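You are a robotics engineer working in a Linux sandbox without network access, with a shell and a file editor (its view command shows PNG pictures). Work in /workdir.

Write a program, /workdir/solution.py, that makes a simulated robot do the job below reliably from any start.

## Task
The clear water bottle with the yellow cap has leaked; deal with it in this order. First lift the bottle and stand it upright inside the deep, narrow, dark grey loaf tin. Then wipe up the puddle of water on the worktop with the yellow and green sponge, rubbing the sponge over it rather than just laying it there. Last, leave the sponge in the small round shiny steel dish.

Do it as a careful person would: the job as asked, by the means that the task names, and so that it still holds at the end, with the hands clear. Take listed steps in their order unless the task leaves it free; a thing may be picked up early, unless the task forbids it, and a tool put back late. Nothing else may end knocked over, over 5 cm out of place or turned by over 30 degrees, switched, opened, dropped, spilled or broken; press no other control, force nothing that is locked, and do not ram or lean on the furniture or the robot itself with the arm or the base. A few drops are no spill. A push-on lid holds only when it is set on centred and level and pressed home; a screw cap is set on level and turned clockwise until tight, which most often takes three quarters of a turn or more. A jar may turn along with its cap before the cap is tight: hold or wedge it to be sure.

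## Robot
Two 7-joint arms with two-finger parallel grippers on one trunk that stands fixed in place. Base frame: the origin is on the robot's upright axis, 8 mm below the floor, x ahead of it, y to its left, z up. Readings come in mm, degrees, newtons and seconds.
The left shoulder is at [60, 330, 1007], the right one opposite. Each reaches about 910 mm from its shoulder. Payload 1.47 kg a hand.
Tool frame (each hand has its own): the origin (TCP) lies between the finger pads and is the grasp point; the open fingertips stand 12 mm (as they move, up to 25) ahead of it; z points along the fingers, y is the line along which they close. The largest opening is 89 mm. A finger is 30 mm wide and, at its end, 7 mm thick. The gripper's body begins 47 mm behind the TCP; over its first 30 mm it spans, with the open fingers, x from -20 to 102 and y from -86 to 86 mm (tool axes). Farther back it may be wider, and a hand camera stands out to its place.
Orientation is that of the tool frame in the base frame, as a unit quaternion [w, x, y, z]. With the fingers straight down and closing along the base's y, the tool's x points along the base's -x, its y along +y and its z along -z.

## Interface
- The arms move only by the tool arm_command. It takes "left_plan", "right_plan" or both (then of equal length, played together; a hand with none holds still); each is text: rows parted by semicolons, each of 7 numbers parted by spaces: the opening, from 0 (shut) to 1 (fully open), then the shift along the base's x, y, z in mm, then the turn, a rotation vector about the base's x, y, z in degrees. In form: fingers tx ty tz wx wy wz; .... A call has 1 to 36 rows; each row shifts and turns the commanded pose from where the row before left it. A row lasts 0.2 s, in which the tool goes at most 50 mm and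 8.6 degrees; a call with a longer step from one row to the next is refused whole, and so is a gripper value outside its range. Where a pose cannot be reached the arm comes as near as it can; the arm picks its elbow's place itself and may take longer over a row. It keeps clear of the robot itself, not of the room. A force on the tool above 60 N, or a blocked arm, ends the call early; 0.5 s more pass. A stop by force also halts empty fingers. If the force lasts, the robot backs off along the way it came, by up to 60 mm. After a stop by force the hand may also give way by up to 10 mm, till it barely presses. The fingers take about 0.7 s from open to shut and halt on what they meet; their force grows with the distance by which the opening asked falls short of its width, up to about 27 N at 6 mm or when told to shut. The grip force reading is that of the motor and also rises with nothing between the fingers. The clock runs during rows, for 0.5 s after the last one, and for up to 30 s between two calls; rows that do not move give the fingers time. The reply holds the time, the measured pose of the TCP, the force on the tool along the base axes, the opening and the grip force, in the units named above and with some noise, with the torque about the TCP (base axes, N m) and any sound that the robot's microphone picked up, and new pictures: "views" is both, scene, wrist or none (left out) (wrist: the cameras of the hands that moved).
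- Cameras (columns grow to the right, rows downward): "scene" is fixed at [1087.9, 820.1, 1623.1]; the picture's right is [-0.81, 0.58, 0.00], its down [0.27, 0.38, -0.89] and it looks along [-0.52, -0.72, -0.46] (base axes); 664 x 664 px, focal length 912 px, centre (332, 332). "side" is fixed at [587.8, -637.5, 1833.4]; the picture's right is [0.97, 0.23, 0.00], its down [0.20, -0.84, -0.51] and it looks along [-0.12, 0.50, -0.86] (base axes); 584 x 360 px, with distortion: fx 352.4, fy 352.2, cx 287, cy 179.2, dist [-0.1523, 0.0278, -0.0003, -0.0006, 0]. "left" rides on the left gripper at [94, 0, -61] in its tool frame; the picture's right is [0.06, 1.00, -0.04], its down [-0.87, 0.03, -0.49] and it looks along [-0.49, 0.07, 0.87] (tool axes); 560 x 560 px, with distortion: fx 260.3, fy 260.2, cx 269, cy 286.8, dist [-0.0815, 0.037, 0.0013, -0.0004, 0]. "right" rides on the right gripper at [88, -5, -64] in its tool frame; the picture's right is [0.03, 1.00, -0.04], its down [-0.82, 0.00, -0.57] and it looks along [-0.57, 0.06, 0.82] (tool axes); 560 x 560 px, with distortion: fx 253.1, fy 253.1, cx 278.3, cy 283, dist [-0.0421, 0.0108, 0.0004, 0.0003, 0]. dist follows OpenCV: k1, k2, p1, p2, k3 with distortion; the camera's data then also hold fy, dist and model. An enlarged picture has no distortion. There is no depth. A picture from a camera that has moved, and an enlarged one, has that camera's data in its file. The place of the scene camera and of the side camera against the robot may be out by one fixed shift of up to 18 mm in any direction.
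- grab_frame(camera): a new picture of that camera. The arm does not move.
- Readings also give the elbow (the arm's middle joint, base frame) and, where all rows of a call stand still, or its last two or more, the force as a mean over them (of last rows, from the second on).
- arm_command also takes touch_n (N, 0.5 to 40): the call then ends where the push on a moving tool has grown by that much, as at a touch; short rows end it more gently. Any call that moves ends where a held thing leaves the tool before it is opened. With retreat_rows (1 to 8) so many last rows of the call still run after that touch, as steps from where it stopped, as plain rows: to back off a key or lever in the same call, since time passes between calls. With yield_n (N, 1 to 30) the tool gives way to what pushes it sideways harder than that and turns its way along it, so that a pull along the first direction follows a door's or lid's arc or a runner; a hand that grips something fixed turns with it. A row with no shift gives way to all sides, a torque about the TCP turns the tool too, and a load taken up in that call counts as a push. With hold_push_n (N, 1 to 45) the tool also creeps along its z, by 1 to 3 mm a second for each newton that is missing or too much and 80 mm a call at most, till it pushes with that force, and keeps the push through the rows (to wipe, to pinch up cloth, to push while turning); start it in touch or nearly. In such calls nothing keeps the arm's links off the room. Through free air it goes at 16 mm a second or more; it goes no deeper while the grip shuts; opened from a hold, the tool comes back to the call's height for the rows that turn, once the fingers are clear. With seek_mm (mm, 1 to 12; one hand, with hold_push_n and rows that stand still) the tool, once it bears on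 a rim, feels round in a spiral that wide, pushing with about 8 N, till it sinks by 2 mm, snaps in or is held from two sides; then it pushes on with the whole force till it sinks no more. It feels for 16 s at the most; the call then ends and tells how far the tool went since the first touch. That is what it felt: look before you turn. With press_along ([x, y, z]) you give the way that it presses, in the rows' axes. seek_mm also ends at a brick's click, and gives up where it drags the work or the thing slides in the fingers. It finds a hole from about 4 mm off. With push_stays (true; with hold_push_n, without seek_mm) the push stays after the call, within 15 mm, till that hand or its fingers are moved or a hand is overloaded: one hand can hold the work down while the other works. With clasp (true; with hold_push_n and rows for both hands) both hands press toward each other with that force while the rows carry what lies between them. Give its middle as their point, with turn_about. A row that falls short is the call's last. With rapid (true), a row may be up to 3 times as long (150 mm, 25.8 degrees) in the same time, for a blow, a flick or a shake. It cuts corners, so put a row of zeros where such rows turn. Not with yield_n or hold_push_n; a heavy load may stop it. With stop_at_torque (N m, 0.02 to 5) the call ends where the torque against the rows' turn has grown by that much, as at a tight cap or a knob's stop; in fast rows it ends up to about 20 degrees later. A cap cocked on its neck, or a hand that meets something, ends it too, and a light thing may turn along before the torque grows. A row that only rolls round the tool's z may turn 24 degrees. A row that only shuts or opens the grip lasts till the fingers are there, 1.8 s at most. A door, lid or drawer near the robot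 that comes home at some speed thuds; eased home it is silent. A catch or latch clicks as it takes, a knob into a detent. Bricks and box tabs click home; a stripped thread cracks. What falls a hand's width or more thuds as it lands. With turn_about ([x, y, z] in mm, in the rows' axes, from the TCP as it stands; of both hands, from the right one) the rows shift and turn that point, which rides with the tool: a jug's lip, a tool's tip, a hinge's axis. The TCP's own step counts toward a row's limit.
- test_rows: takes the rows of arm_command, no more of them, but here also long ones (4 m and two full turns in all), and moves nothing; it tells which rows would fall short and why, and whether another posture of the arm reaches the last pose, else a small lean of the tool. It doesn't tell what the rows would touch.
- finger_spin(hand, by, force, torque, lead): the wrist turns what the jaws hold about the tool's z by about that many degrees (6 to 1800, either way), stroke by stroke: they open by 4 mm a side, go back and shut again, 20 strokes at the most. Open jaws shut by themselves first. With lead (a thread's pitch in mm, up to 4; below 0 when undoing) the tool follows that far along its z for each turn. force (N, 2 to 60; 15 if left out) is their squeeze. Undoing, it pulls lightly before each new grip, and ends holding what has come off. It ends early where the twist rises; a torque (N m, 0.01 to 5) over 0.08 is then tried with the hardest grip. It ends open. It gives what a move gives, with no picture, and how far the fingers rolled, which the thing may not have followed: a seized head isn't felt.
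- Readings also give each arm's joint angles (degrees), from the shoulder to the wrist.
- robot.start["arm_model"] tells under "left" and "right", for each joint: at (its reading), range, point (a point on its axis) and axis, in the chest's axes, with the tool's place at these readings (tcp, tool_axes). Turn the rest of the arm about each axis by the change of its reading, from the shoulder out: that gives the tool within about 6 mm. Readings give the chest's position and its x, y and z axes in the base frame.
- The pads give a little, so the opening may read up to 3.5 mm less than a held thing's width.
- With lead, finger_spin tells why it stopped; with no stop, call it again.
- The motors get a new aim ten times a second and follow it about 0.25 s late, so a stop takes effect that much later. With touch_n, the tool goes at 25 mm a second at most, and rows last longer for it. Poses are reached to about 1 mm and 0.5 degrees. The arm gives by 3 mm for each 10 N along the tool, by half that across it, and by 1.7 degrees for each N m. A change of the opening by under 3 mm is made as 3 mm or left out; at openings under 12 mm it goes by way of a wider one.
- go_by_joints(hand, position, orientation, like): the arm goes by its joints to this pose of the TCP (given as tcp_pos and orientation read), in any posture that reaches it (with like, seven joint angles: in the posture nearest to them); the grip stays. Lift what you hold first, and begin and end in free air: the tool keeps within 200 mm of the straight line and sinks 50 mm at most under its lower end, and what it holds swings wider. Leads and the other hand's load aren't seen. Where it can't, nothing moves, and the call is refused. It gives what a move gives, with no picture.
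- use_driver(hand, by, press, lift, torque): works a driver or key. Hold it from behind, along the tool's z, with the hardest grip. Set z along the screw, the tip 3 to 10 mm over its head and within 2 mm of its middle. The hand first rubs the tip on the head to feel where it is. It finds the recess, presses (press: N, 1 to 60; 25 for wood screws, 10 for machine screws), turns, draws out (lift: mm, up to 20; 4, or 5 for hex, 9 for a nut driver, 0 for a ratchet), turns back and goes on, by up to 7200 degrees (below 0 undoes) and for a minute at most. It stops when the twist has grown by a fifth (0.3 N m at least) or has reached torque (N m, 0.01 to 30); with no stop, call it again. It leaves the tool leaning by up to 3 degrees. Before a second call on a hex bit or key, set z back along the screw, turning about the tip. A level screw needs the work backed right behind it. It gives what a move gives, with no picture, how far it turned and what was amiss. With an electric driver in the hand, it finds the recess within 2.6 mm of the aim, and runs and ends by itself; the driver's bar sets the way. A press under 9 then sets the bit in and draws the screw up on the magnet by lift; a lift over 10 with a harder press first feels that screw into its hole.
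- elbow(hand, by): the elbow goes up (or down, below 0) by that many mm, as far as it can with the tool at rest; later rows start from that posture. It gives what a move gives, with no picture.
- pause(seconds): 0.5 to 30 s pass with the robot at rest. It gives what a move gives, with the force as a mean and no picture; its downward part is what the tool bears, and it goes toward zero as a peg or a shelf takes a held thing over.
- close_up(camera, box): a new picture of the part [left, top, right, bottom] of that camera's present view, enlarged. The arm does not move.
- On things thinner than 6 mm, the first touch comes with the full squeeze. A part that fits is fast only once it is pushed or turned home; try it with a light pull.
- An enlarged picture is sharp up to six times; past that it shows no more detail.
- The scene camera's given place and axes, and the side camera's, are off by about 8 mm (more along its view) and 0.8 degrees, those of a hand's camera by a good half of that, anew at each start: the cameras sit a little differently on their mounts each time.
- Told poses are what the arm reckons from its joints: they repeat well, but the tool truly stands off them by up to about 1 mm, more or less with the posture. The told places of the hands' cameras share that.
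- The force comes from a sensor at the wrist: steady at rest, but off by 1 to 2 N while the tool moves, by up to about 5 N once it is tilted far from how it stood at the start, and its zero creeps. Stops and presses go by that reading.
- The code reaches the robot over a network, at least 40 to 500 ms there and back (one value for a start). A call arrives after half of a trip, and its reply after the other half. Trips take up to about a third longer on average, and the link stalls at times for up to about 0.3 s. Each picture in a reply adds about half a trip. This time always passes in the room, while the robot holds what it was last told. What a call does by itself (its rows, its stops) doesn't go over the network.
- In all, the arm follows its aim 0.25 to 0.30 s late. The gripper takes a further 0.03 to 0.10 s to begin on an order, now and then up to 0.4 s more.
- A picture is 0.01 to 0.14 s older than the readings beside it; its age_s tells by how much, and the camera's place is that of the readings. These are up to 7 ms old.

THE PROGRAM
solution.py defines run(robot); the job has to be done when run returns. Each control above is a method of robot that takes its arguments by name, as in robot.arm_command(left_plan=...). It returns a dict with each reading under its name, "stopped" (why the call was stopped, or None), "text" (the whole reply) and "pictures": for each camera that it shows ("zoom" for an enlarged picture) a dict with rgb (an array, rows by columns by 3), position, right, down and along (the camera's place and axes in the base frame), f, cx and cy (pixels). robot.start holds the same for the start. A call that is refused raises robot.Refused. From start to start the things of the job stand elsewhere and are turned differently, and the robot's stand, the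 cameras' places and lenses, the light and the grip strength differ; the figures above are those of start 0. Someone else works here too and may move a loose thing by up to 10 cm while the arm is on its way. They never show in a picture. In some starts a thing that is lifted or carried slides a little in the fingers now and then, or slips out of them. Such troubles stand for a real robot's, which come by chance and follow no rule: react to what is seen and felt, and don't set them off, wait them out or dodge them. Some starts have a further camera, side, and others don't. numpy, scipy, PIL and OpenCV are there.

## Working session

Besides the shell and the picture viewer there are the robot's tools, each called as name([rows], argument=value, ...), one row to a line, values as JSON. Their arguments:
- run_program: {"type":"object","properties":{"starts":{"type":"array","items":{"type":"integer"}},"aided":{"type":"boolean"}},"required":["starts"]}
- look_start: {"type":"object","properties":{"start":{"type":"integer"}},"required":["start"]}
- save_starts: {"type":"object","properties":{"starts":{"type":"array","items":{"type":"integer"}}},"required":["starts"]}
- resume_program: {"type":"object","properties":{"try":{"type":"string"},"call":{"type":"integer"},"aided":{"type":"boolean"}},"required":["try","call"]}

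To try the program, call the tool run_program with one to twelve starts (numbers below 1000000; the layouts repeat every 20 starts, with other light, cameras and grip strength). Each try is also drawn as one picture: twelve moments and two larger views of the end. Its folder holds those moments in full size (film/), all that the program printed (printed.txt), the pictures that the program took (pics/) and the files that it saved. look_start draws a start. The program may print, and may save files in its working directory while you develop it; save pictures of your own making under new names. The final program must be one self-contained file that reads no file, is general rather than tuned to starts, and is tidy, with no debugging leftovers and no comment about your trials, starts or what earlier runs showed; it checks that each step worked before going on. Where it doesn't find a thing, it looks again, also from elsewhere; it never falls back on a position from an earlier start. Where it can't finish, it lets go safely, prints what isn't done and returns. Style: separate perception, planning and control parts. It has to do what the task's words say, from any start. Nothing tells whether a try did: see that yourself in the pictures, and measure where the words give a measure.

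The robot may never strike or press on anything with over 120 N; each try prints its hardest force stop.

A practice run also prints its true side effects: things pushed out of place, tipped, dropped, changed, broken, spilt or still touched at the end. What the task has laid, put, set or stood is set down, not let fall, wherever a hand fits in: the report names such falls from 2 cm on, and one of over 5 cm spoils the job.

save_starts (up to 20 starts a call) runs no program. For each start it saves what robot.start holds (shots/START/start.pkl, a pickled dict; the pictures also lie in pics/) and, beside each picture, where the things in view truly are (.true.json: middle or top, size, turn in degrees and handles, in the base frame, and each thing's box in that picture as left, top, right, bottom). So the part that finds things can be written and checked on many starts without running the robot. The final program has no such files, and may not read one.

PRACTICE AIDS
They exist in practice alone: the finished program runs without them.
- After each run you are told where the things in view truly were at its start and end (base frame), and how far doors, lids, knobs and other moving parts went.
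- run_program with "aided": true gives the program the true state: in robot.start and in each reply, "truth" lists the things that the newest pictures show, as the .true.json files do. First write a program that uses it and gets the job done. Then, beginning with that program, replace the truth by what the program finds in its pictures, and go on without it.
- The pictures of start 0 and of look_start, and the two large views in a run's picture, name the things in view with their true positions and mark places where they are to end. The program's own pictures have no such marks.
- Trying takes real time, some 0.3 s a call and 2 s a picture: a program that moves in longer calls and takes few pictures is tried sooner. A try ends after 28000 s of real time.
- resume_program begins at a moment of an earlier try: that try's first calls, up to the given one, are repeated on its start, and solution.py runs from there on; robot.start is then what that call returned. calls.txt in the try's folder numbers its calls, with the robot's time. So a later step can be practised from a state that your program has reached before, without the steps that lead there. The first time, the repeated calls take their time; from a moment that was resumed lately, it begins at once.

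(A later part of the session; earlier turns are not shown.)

```bash
cd /workdir && cat src/20_things.py
```

```text
# ======================================================================================
# Perception: the things of the job
# ======================================================================================

@dataclass(frozen=True)
class Cap:
    """The cap of the standing bottle, by the middle of its top."""
    top: np.ndarray
    scale: float = 1.0

    @property
    def solid(self):
        ring = circle(CAP_RADIUS, 32)
        return self.top + self.scale * np.concatenate([0.92 * ring, ring - 1.5 * UP, ring - CAP_HEIGHT * UP])

    @property
    def bottle(self):
        rings = [(CAP_RADIUS + 2, 0), (BOTTLE_RADIUS + 2, 65), (BOTTLE_RADIUS + 2, BOTTLE_HEIGHT)]
        return self.top + self.scale * np.concatenate([circle(r, 16) - depth * UP for r, depth in rings])


@dataclass(frozen=True)
class Sponge:
    """The sponge as it lies, by the middle of its underside; yaw is along its length."""
    foot: np.ndarray
    yaw: float
    size: np.ndarray

    @property
    def outline(self):
        return self.foot + turned(rounded_rectangle(*self.size[:2], 7.0, (2, 2)), self.yaw)

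    @property
    def solid(self):
        return np.concatenate([self.outline + UP, self.outline + (self.size[2] - 1) * UP])


@dataclass(frozen=True)
class Tin:
    """The loaf tin, by the middle of its underside; yaw is along its length."""
    foot: np.ndarray
    yaw: float = 0.0
    scale: float = 1.0
    YAWS = range(0, 180, 5)

    @property
    def height(self):
        return TIN_SIZE[2] * self.scale

    def ring(self, inset, height):
        outline = rounded_rectangle(*(TIN_SIZE[:2] - 2 * inset), max(16.0 - inset, 6.0))
        return self.foot + self.scale * turned(outline + height * UP, self.yaw)

    @property
    def rim(self):
        return self.ring(0, TIN_SIZE[2])

    @property
    def edges(self):
        return [self.rim, self.ring(6, TIN_SIZE[2])]

    @property
    def solid(self):
        return np.concatenate([self.rim, self.ring(15, 0)])

    def looks_right(self, view):
        """Dark grey within, and mostly paler round about."""
        inside = np.concatenate([self.ring(inset, TIN_SIZE[2]) for inset in (4, 15, 30, 45)])
        return (share(view, inside, lambda s, v: (v < 0.72) & (s < 0.3)) > 0.7
                and share(view, self.ring(-16, TIN_SIZE[2]), lambda s, v: v > 0.5) > 0.35)


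@dataclass(frozen=True)
class Dish:
    """The round steel dish, by the middle of its underside."""
    foot: np.ndarray
    yaw: float = 0.0
    scale: float = 1.0
    YAWS = (0,)

    @property
    def height(self):
        return DISH_HEIGHT * self.scale

    def ring(self, radius, height, count=72):
        return self.foot + self.scale * (circle(radius, count) + height * UP)

    @property
    def rim(self):
        return self.ring(DISH_RADIUS, DISH_HEIGHT)

    @property
    def edges(self):
        return [self.rim, self.ring(DISH_FLOOR_RADIUS, 2, 36)]

    @property
    def solid(self):
        return np.concatenate(self.edges)

    def looks_right(self, view):
        """Colourless and nowhere black within, with the pale worktop round about."""
        inside = np.concatenate([self.ring(radius, DISH_HEIGHT) for radius in (15, 30, 45, 60)])
        return (share(view, inside, lambda s, v: (v > 0.15) & (s < 0.35)) > 0.9
                and share(view, self.ring(DISH_RADIUS + 15, DISH_HEIGHT), lambda s, v: (v > 0.5) & (s < 0.2)) > 0.4)


def share(view, points, test):
    """The part of the visible points whose saturation and brightness pass a test."""
    pixels = view.project(points[view.shows(points)])
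    return test(sample(view.hsv[1], pixels), sample(view.hsv[2], pixels)).mean() if len(pixels) else 0.0


def yellow(view, lowest_hue=37):
    hue, saturation, value = view.hsv
    return (hue > lowest_hue) & (hue < 70) & (saturation > 0.38) & (value > 0.2)


def green(view):
    hue, saturation, value = view.hsv
    return (hue >= 70) & (hue < 170) & (saturation > 0.14) & (saturation * value > 0.055)


def fit_silhouettes(sightings, make, start, spread):
    """Fit a convex thing to its outlines in several views; gives it and its misfit in pixels."""
    ways = circle(1, 36)[:, :2].T
    seen = [(view, (outline @ ways).max(0) + 0.3) for view, outline in sightings]
    start = np.asarray(start, float)

    def misfit(x):
        solid = make(x).solid
        return np.concatenate([(view.project(solid) @ ways).max(0) - extent for view, extent in seen])

    x = least_squares(lambda x: np.r_[misfit(x), 2 * (x - start) / spread], start,
                      loss="soft_l1", x_scale=spread, max_nfev=25).x
    return make(x), np.sqrt(np.mean(misfit(x) ** 2))


def whole_blobs(view, mask, least):
    """Outlines of the compact patches that nothing of the gripper or the picture's border cuts."""
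    free = grow(view.open_view > 0, -2)
    return [c for c in blobs(grow(grow(mask, -1), 1), least)
            if free[c[:, 1], c[:, 0]].mean() > 0.95 and cv2.contourArea(c) > 0.85 * cv2.contourArea(cv2.convexHull(c))]


def fit_cap(sightings, guess):
    return fit_silhouettes(sightings, lambda x: Cap(x[:3], x[3]), [*guess.top, guess.scale], [200, 200, 40, 0.03])


def spot_cap(view, guess):
    """The standing bottle's cap in one view, at about the height of guess: (cap, outline) or None."""
    found = []
    near_green = grow(grow(green(view), -2), 5)
    for lowest_hue in (35, 39, 43, 47):
        for outline in whole_blobs(view, yellow(view, lowest_hue), 60):
            footprint = view.on_level(outline, guess.top[2] - 6)
            width = min(cv2.minAreaRect(footprint[:, :2].astype(np.float32))[1])
            if not 22 < width < 42 or near_green[outline[:, 1], outline[:, 0]].mean() > 0.25:
                continue
            cap, misfit = fit_cap([(view, outline)], replace(guess, top=footprint.mean(0) + 6 * UP))
            doubt = misfit / math.sqrt(cv2.contourArea(outline)) + abs(cap.top[2] - guess.top[2]) / 1500
            found.append((doubt, cap, outline))
    best = min(found, key=lambda f: f[0], default=None)
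    return best[1:] if best and best[0] < 0.06 else None


def fit_sponge(sightings, guess, height_spread):
    return fit_silhouettes(sightings, lambda x: Sponge(x[:3], x[3], x[4:]), [*guess.foot, guess.yaw, *guess.size],
                           [200, 200, height_spread, 90, 3, 2, 0.7])


def spot_sponge(view, worktop):
    """The sponge in one view, lying on any of its faces: (sponge, outline) or None."""
    found, greens = [], green(view)
    for lowest_hue in (38, 45):
        for outline in whole_blobs(view, grow(grow(greens | yellow(view, lowest_hue), 1), -1), 250):
            footprint = view.on_level(outline, worktop + SPONGE_SIZE[2])[:, :2].astype(np.float32)
            centre, sides, angle = cv2.minAreaRect(footprint)
            patch = cv2.fillPoly(np.zeros(greens.shape, np.uint8), [outline], 1) > 0
            if not (25 < min(sides) < 115 and 70 < max(sides) < 150):
                continue
            yaw = angle + (90 if sides[0] < sides[1] else 0)
            for size, turn, handicap in ((SPONGE_SIZE, 0, 0), (SPONGE_SIZE, 90, 0), (SPONGE_SIZE[[0, 2, 1]], 0, 0.01)):
                sponge, misfit = fit_sponge([(view, outline)], Sponge(at_height(centre, worktop), yaw + turn, size), 1)
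                doubt = (misfit / math.sqrt(patch.sum()) + np.abs(sponge.size - size).sum() / 1200
                         + handicap + 0.012 * (greens[patch].mean() < 0.1))
                found.append((doubt, sponge, outline))
    best = min(found, key=lambda f: f[0], default=None)
    return best[1:] if best and best[0] < 0.035 else None


def edge_field(image, softness=0.012):
    """Edge directions with doubled angles, of length up to 1 whatever the contrast."""
    gx, gy = (cv2.Sobel(image, cv2.CV_32F, *order) / 8 for order in ((1, 0), (0, 1)))
    xx, yy, xy = (gx * gx).mean(2), (gy * gy).mean(2), (gx * gy).mean(2)
    return np.stack([xx - yy, 2 * xy], -1) / (xx + yy + softness ** 2)[..., None]


def outline_normals(closed):
    return unit((np.roll(closed, -1, 0) - np.roll(closed, 1, 0))[:, ::-1] * [1, -1])


def vessel_candidates(kind, view, worktop, count=4):
    """The places where a view's edges best follow the rim of a tin or dish."""
    blank = kind(np.zeros(3))
    grid = view.field(worktop + blank.height, 3.0)
    flat, shown = view.flattened(blur(view.log_colour, 0.8), grid)
    field = blur(edge_field(flat, 0.03) * grow(shown, -2)[..., None], 1.3)
    stamp = Grid(np.zeros(3), 150.0, grid.step)
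    shapes = [kind(np.zeros(3), yaw, scale) for yaw in kind.YAWS for scale in (0.94, 1.0, 1.06)]
    best, which = np.full(shown.shape, -1.0, np.float32), np.zeros(shown.shape, int)
    for index, shape in enumerate(shapes):
        cells = stamp.to_cells(shape.rim)
        nx, ny = outline_normals(cells).T
        kernel = np.zeros(stamp.points.shape[:2] + (2,), np.float32)
        kernel[tuple(np.round(cells[:, ::-1]).astype(int).T)] = np.stack([nx * nx - ny * ny, 2 * nx * ny], -1)
        score = sum(cv2.filter2D(field[..., i], -1, kernel[..., i] / len(cells), borderType=cv2.BORDER_CONSTANT)
                    for i in (0, 1))
        which[score > best] = index
        best = np.maximum(best, score)
    peaks = np.argwhere((best == ndimage.maximum_filter(best, 9)) & (best > 0.15))
    placed = (replace(shapes[which[row, column]], foot=at_height(grid.to_base([column, row]), worktop))
              for row, column in sorted(peaks, key=lambda peak: -best[tuple(peak)])[:40])
    return list(itertools.islice((vessel for vessel in placed if vessel.looks_right(view)), count))


def nearest_edges(view, curve, reach):
    """For each point of a closed curve, the best picture edge across it within reach (mm):
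    its pixel, the curve's normal there, its strength (0 to 1; NaN if hidden) and its offset."""
    pixels = view.project(curve)
    normals = outline_normals(pixels)
    span = max(2.0, reach * view.focal[0] / np.linalg.norm(curve.mean(0) - view.position))
    offsets = np.linspace(-span, span, 41)
    places = pixels[:, None] + offsets[:, None] * normals[:, None]
    across, along = normals[:, None], (normals[:, ::-1] * [1, -1])[:, None]
    step = sum(sample(view.log_colour, places + k * along + across) - sample(view.log_colour, places + k * along - across)
               for k in (-2, 0, 2)) / 3
    strength = np.sqrt((step ** 2).mean(2))
    crest = (strength >= np.roll(strength, 1, 1)) & (strength >= np.roll(strength, -1, 1))
    crest[:, [0, -1]] = False
    strength = crest * strength ** 2 / (strength ** 2 + 0.04 ** 2)
    pick = np.arange(len(curve)), np.argmax(strength * np.exp(-0.5 * (offsets / span) ** 2), axis=1)
    return places[pick], normals, np.where(view.shows(curve), strength[pick], np.nan), offsets[pick[1]]


def fit_vessel(vessel, views, height_spread=0.1, scale_spread=0.03):
    """Pull a tin or dish onto the edges in the views."""
    start = x = np.array([*vessel.foot, vessel.yaw, vessel.scale])
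    spread = np.array([30, 30, height_spread, 15, scale_spread])

    def make(x):
        return type(vessel)(x[:3], x[3], x[4])

    def errors(x, edges):
        curves = make(x).edges
        gaps = [((view.project(curves[i]) - pixels) * normals).sum(1) * np.nan_to_num(strength)
                for view, i, (pixels, normals, strength, _) in edges]
        return np.concatenate(gaps + [3 * (x - start) / spread])

    for reach in (7, 5, 3, 2):
        edges = [(view, i, nearest_edges(view, curve, reach)) for view in views for i, curve in enumerate(make(x).edges)]
        x = least_squares(errors, x, loss="soft_l1", f_scale=0.7, x_scale=spread, max_nfev=8, args=(edges,)).x
    return make(x)


def rim_support(vessel, view):
    """How much of the visible rim lies on edges of the picture, from 0 to 1."""
    _, _, strength, offset = nearest_edges(view, vessel.rim, 2.5)
    return np.nansum(strength * (np.abs(offset) < 2.0)) / max(np.isfinite(strength).sum(), 0.5 * len(strength))


def spot_vessel(kind, view, worktop):
    """The tin or the dish in one view, or None."""
    fitted = [fit_vessel(vessel, [view]) for vessel in vessel_candidates(kind, view, worktop)]
    rated = [(rim_support(v, view), v) for v in fitted if v.looks_right(view) and abs(v.scale - 1) < 0.13]
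    support, vessel = max(rated, key=lambda r: r[0], default=(0, None))
    return vessel if support > 0.62 else None
```

```bash
cd /workdir && cat dev.py t_det.py logwrap.py; cat lib1.py collect.py
```

```text
import cv2,numpy as np,pickle,json,glob
from mont import mont
def start(s): return pickle.load(open(f'shots/{s}/start.pkl','rb'))
def truth(s):
    T={}
    for f in glob.glob(f'shots/{s}/pics/*.true.json'):
        for t in json.load(open(f))['things']: T.setdefault(t['name'],t)
    return T
def project(p,P):
    R=np.array([p['right'],p['down'],p['along']],float)
    q=(np.asarray(P,float)-np.asarray(p['position']))@R.T
    z=np.maximum(q[...,2],1e-3)
    x=q[...,0]/z;y=q[...,1]/z
    k1,k2,p1,p2,k3=p['dist'] if p.get('dist') is not None else (0,)*5
    r=np.minimum(x*x+y*y,3.5);g=1+r*(k1+r*(k2+r*k3))
    u=x*g+2*p1*x*y+p2*(r+2*x*x);v=y*g+p1*(r+2*y*y)+2*p2*x*y
    return np.stack([p['f']*u+p['cx'],p.get('fy',p['f'])*v+p['cy']],-1)
def ortho(p,c,half,z,res=1.0):
    a=np.arange(-half,half,res)
    X,Y=np.meshgrid(c[0]-a,c[1]-a,indexing='ij')
    uv=project(p,np.stack([X,Y,np.full_like(X,z)],-1)).astype(np.float32)
    return cv2.remap(p['rgb'],uv[...,0],uv[...,1],cv2.INTER_LINEAR)[...,::-1]
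import os
from scipy.spatial.transform import Rotation
def load(run):
    """[(n, cam, pic, reply, truth)] for a run"""
    rec=pickle.load(open(run+'/rec.pkl','rb'))
    fs=sorted(glob.glob(run+'/pics/*.png'));out=[];T={};used=set();last={}
    for n,name,k,r in rec:
        last={**last,**r};r={**last,"pictures":r.get("pictures")};T=dict(T);T.update({t['name']:t for t in r.get('truth') or []})
        for cam,p in (r.get('pictures') or {}).items():
            f=next((f for f in fs if f not in used and f.endswith('_'+cam+'.png')),None)
            if f is None: continue
            used.add(f)
            j=json.load(open(f[:-3]+'json'));assert np.allclose(j['position'],p['position']),(f,n)
            p=dict(p);p['rgb']=cv2.imread(f)[...,::-1].copy();p['file']=f
            r=dict(r);r['pictures']=dict(r['pictures']);r['pictures'][cam]=p
            out.append((n,cam,p,r,T))
    return out
def toolpose(r,h):
    w,x,y,z=r[h+'_orientation'];return np.array(r[h+'_tcp_pos']),Rotation.from_quat([x,y,z,w]).as_matrix()
RUNS=sorted(glob.glob('runs/004_*')+glob.glob('runs/005_*'))
import importlib,sys
def build():
    open('core.py','w').write(''.join(open(f).read() for f in sorted(glob.glob('src/*.py'))))
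    import core;return core
def mkpose(S,r,h):
    w,x,y,z=r[h+'_orientation']
    yaw,roll,pitch=(Rotation.from_quat([x,y,z,w])*S.FLIP).as_euler('ZXY',degrees=True)
    return S.Pose(np.array(r[h+'_tcp_pos']),yaw,-pitch,roll)
np.set_printoptions(precision=1,suppress=True,linewidth=200)
os.environ['OMP_NUM_THREADS']='1'
def views(S,run):
    """calibrated views: [(n, hand, view, truth)]"""
    D=load(run);f=run+'/mounts.pkl';M={h:S.Mount() for h in('left','right')}
    if not os.path.exists(f):
        for n,h,p,r,T in D:
            if h in M and r[h+'_opening']>85 and r[h+'_tcp_pos'][2]>1150 and len(M[h].views)<8:
                M[h].learn(S.View(p,mkpose(S,r,h),r[h+'_opening'],M[h]))
        pickle.dump({h:(m.shift,m.turn) for h,m in M.items()},open(f,'wb'))
    for h,(s,t) in pickle.load(open(f,'rb')).items(): M[h].shift,M[h].turn=s,t
    out=[]
    for n,h,p,r,T in D:
        if h in M:
            q=mkpose(S,r,h);ld=None
            if 25<r[h+'_opening']<35: ld=q.to_tool(np.concatenate([q.p+S.circle(33)-[0,0,z] for z in(60,185)]+[q.p+S.circle(18)+[0,0,10]]))
            out.append((n,h,S.View(p,q,r[h+'_opening'],M[h],ld),T))
    return out
PUD=[(163,183),(174,178),(191,189),(167,189),(182,157),(190,166),(152,163),(180,176),(179,167),(166,190),(157,170),(188,196),(195,163),(164,191),(188,180),(174,160),(220,179),(157,168),(195,178),(191,167)]
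CEN=[(563,-21),(542,49),(546,35),(561,-37),(337,430),(467,87),(501,-32),(500,81),(404,-311),(529,36),(494,-47),(525,90),(520,48),(550,-13),(469,113),(508,78),(491,182),(553,13),(497,80),(491,-19)]
def pud(run):
    k=int(run.split('start')[-1])%20;return np.array([CEN[k][0]+300-1.6*PUD[k][1],CEN[k][1]+300-1.6*PUD[k][0],truth(k)['loaf tin']['foot_top_z'][0]])
from dev import *
import time
S=build();what=sys.argv[1]
R=[];bad=[];lab=[];t0=time.time();cnt=0
for run in RUNS[int(sys.argv[2])::int(sys.argv[3])] if len(sys.argv)>2 else RUNS:
    for n,h,v,T in views(S,run):
        z0=T['loaf tin']['foot_top_z'][0];b=T['water bottle'];cnt+=1
        if what=='cap':
            if v.tool.p[2]<1150 or v.opening<80: continue
            tr=S.Cap(np.array([*b['centre'][:2],b['foot_top_z'][1]+3.3]),b['size'][2]/190)
            r=S.spot_cap(v,S.Cap(np.array([0,0,1110.])));o=r and r[0]
            if o: e=[*(o.top-tr.top),0,100*(o.scale-tr.scale),0]
        elif what=='sponge':
            c=np.array(T['sponge']['corners'])[:,:2];ed=max([c[1]-c[0],c[2]-c[1]],key=np.linalg.norm)
            tr=S.Sponge(S.at_height(T['sponge']['centre'],z0),S.heading(ed),S.SPONGE_SIZE)
            r=S.spot_sponge(v,z0);o=r and r[0]
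            if o: e=[*(o.foot-tr.foot),S.wrap(o.yaw-tr.yaw,180),*o.size]
        else:
            K,t=(S.Tin,T['loaf tin']) if what=='tin' else (S.Dish,T['steel parts dish'])
            tr=K(S.at_height(t['centre'],z0),t['yaw'],t['size'][0]/(239 if K is S.Tin else 154))
            o=S.spot_vessel(K,v,z0)
            if o: e=[*(o.foot-tr.foot),S.wrap(o.yaw-tr.yaw,180)*(K is S.Tin),100*(o.scale-tr.scale),100*S.rim_support(o,v)]
        vis=v.shows(tr.solid).mean()
        wrong=o and np.linalg.norm(e[:2])>(20 if what=='cap' else 6)
        if o and not wrong: R.append(e)
        if wrong or (not o and vis>(0.99 if what in('cap','sponge') else 0.7)):
            print(run[-7:],n,h[0],'vis %.2f'%vis,np.array(e) if o else 'missed')
            im=v.rgb[...,::-1].copy()
            if o:
                for u in v.project(o.solid): cv2.circle(im,tuple(u.astype(int)),2,(0,0,255),-1)
            bad.append(cv2.resize(im,(300,300),interpolation=cv2.INTER_AREA));lab.append(f'{run[-2:]} {n}')
R=np.array(R);print(what,len(R),'s/view %.2f'%((time.time()-t0)/cnt),'\nmean',R.mean(0),'\nstd',R.std(0),'\nmin',R.min(0),'\nmax',R.max(0))
if bad: mont(bad[:18],6,f'v/{what}.png',lab)


class _Log:
    """practice-only wrapper: logs calls and truth"""
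    def __init__(s, robot):
        s._r = robot; s.start = robot.start; s.Refused = robot.Refused; s.n = 0; s.T = {}; s.rec = []
        s._note('start', {}, robot.start)
    def _note(s, name, k, r):
        import pickle
        s.rec.append((s.n, name, {a: b for a, b in k.items()}, {a: ({c: {e: f for e, f in p.items() if e != 'rgb'} for c, p in b.items()} if a == 'pictures' else b) for a, b in r.items() if a != 'text'}))
        pickle.dump(s.rec, open('rec.pkl', 'wb'))
        h = 'left' if ('left_plan' in k or k.get('camera') == 'left' or k.get('hand') == 'left') else 'right'
        if name in ('arm_command', 'go_by_joints', 'pause'):
            o = {a: b for a, b in k.items() if 'plan' not in a and a != 'press_along'}
            print('#', s.n, r['time'], h[0], r[h + '_tcp_pos'], 'F', r[h + '_ft_force'], 'o', r[h + '_opening'], r[h + '_grip_force'], [int(v) for v in r[h + '_joint angles']], o or '', (r['stopped'] or '')[:90])
        elif name != 'start':
            print('#', s.n, name, k.get('camera'))
        for t in r.get('truth') or []:
            old = s.T.get(t['name'])
            if old and (np.linalg.norm(np.subtract(old['centre'], t['centre'])) > 1.9 or abs(old.get('tilt', 0) - t.get('tilt', 0)) > 1) and t['name'] != 'lid':
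                print('#    ->', t['name'], t['centre'], t.get('yaw'), t.get('tilt'))
            s.T[t['name']] = t
    def __getattr__(s, name):
        f = getattr(s._r, name)
        def call(**k):
            r = f(**k); s.n += 1; s._note(name, k, r); return r
        return call
import builtins as _b
def print(*a, **k):
    with open('log.txt', 'a') as f: _b.print(*a, file=f)
    if a and str(a[0]).startswith(('Not done', 'Done', 'Trace')): _b.print(*a)
import math
from dataclasses import dataclass, replace
import cv2
import numpy as np
from scipy.spatial.transform import Rotation

UP = np.array([0.0, 0.0, 1.0])
FULL_OPENING = 89.0
def wrap(a): return (a + 180.0) % 360.0 - 180.0
def heading(v): return math.degrees(math.atan2(v[1], v[0]))
def direction(a): return np.array([math.cos(math.radians(a)), math.sin(math.radians(a)), 0.0])
FLIP = Rotation.from_euler("x", 180, degrees=True)

@dataclass(frozen=True)
class Pose:
    p: np.ndarray
    yaw: float
    pitch: float = 0.0
    roll: float = 0.0
    @property
    def rotation(self):
        return Rotation.from_euler("ZXY", [self.yaw, self.roll, -self.pitch], degrees=True) * FLIP
    @property
    def axes(self): return self.rotation.as_matrix()
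    def at(self, p): return replace(self, p=np.asarray(p, float))
    def raised(self, h): return self.at(self.p + h * UP)
    def backed(self, d): return self.at(self.p - d * self.axes[:, 2])

class Reach:
    def __init__(self, start, hand):
        m = start["arm_model"][hand]
        pts = np.array(m["point"]); z = np.array(m["tool_axes"][2])
        self.shoulder = np.array(start["chest position"]) + pts[1]
        self.upper = np.linalg.norm(pts[3] - pts[1]); self.fore = np.linalg.norm(pts[5] - pts[3])
        d = np.array(m["tcp"]) - pts[5]
        self.axial = d @ z; self.radial = np.linalg.norm(d - self.axial * z)
        self.twist_sign = -np.sign(np.array(m["axis"][6]) @ z)
    def azimuth(self, p): return heading(p - self.shoulder)
    def twist(self, pose): return wrap(pose.yaw - self.azimuth(pose.backed(self.axial).p))
    def allows(self, pose):
        z = pose.axes[:, 2]
        f = pose.p - self.axial * z - self.shoulder
        a = f @ z; r = np.linalg.norm(f - a * z) - self.radial
        return 200 < math.hypot(a, r) < self.upper + self.fore - 8 and abs(self.twist(pose)) < 140

class Arm:
    def __init__(self, robot, hand):
        self.robot, self.hand = robot, hand
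        self.reach = Reach(robot.start, hand)
        self.reply = robot.start
        self.asked = FULL_OPENING
    def read(self, n): return self.reply[f"{self.hand}_{n}"]
    @property
    def pose(self):
        w, x, y, z = self.read("orientation")
        yaw, roll, pitch = (Rotation.from_quat([x, y, z, w]) * FLIP).as_euler("ZXY", degrees=True)
        return Pose(np.array(self.read("tcp_pos"), float), yaw, -pitch, roll)
    def send(self, rows, **o):
        for i in range(0, len(rows), 36):
            plan = ";".join(" ".join(f"{v:.3f}" for v in (self.asked / FULL_OPENING, *r)) for r in rows[i:i + 36])
            self.reply = self.robot.arm_command(**{f"{self.hand}_plan": plan}, **o)
            if self.reply["stopped"]: return False
        return True
    def move(self, goal, step=40.0, turn=8.0, swing=False, ramp=2, **o):
        a = self.pose; K = self.reach
        t0 = K.twist_sign * self.read("joint angles")[6]
        t0 += wrap(K.twist(a) - t0)
        az0, az1 = (K.azimuth(q.backed(K.axial).p) for q in (a, goal))
        dyaw = az1 - az0 + K.twist(goal) - t0
        def at(t):
            p = a.p + t * (goal.p - a.p)
            if swing:
                r0, r1 = (np.linalg.norm((q.p - K.shoulder)[:2]) for q in (a, goal))
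                b0, b1 = K.azimuth(a.p), K.azimuth(goal.p)
                p[:2] = (K.shoulder + (r0 + t * (r1 - r0)) * direction(b0 + t * (b1 - b0)))[:2]
            return Pose(p, a.yaw + t * dyaw, a.pitch + t * (goal.pitch - a.pitch), a.roll + t * (goal.roll - a.roll))
        def rows(ts):
            ps = [at(t) for t in ts]
            return np.array([[*(v.p - u.p), *(v.rotation * u.rotation.inv()).as_rotvec(degrees=True)] for u, v in zip(ps, ps[1:])])
        pr = rows(np.linspace(0, 1, 11))
        need = 10 * max(np.linalg.norm(pr[:, :3], axis=1).max() / step, np.linalg.norm(pr[:, 3:], axis=1).max() / turn)
        w = np.convolve(np.ones(max(1, math.ceil(need))), np.ones(ramp + 1))
        return self.send(rows(np.r_[0, np.cumsum(w) / w.sum()]), **o)
    def grip(self, opening):
        self.asked = opening
        return self.send([np.zeros(6)] * 2)
    def snap(self):
        self.reply = self.robot.grab_frame(camera=self.hand)
        return self.reply
PUD=[(163,183),(174,178),(191,189),(167,189),(182,157),(190,166),(152,163),(180,176),(179,167),(166,190),(157,170),(188,196),(195,163),(164,191),(188,180),(174,160),(220,179),(157,168),(195,178),(191,167)]
CEN=[(563,-21),(542,49),(546,35),(561,-37),(337,430),(467,87),(501,-32),(500,81),(404,-311),(529,36),(494,-47),(525,90),(520,48),(550,-13),(469,113),(508,78),(491,182),(553,13),(497,80),(491,-19)]
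def pick(arms, pts, twist=0, pitch0=10):
    best=None
    for arm in arms:
        for pitch in range(0,46,5):
            for tw in range(-130,131,10):
                ps=[Pose(np.array(p,float),arm.reach.azimuth(np.array(p))+tw,pitch).backed(d) for p,d in pts]
                if all(arm.reach.allows(q) for q in ps):
                    c=abs(pitch-pitch0)*2+abs(tw-twist)+max(np.linalg.norm(np.array(p)-arm.reach.shoulder) for p,d in pts)*0.2
                    if best is None or c<best[0]: best=(c,arm,ps)
    return best[1:]
def run(robot):
    robot=_Log(robot);T=robot.T
    L,R=arms=[Arm(robot,h) for h in('left','right')]
    c=np.array(T['loaf tin']['centre'])*0.6+0.4*np.array(T['steel parts dish']['centre'])
    k=int(np.argmin(np.linalg.norm(np.array(CEN)-c[:2],axis=1)));z0=T['loaf tin']['foot_top_z'][0]
    pud=np.array([CEN[k][0]+300-1.6*PUD[k][1],CEN[k][1]+300-1.6*PUD[k][0],z0]);print('layout',k,pud)
    def park(a):
        az=30 if a is L else -30
        q=Pose(a.reach.shoulder+300*direction(az)+[0,0,260],az)
        if np.linalg.norm(q.p-a.pose.p)>10:a.move(q,swing=True)
    def only(a): park(L if a is R else R)
    def snap(a):
        r=robot.grab_frame(camera=a.hand)
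        if robot.n<4: print(r.keys())
    for a,azs in((L,(35,-15) if k!=4 else (85,35,-15)),(R,(-5,-50) if k!=8 else (-5,-50,-95))):
        only(a)
        for az in azs:
            p=a.reach.shoulder+620*direction(az);p[2]=914
            a.move(Pose(p,az,25).backed(400),swing=True);snap(a)
    def look(p,d,tw,pitch=10,arms=arms):
        a,(q,)=pick(arms,[(p,d)],tw,pitch);only(a)
        if q.p[2]<z0+250: q=q.backed((z0+250-q.p[2])/-q.axes[2,2])
        a.move(q,swing=True);print('look',a.hand,q.p.round(),round(q.yaw),q.pitch,'err',np.linalg.norm(a.pose.p-q.p).round(1));snap(a);return a
    a=look(T['steel parts dish']['centre'],250,0);look(T['steel parts dish']['centre'],250,-70 if a is L else 70,arms=[a])
    a=look(T['sponge']['centre'],270,0,25)
    for tw in(-100,0,100): look(pud,270,tw,0 if tw else 25,[a])
    def cap():
        b=T['water bottle'];return np.array([*b['centre'][:2],b['foot_top_z'][1]+3.5])
    a,_=pick(arms,[(cap()+[0,0,80],0),([*T['loaf tin']['centre'][:2],cap()[2]+80],0)])
    for tw in(60,0): look(T['loaf tin']['centre'],300,tw,arms=[a])
    for tw in(70,0): look(cap(),100,tw,arms=[a])
    for _ in range(3):
        c=cap();g=c-[0,0,8];t=np.array([*T['loaf tin']['centre'][:2],g[2]])
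        a,ps=pick([a],[(g,55),(g,0),(g+[0,0,88],0),(t+[0,0,88],0)])
        a.move(ps[0]);snap(a)
        if np.linalg.norm(cap()-c)<3:break
    a.move(ps[1],step=12);snap(a);a.grip(0)
    if a.read('opening')<20: a.grip(89);return
    a.move(ps[1].raised(15),step=8);snap(a)
    if not a.move(ps[2],step=20) or not a.move(ps[3],step=30,ramp=3):
        robot.pause(seconds=3);snap(a);return
    snap(a)
    t=np.array([*T['loaf tin']['centre'][:2],g[2]]);q=ps[3].at(t)
    a.move(q.raised(88));a.move(q.raised(40),step=12);snap(a)
    a.move(q.raised(-15),step=3,touch_n=3.5,ramp=0)
    a.grip(89);a.move(q.raised(70),step=20);snap(a)
```

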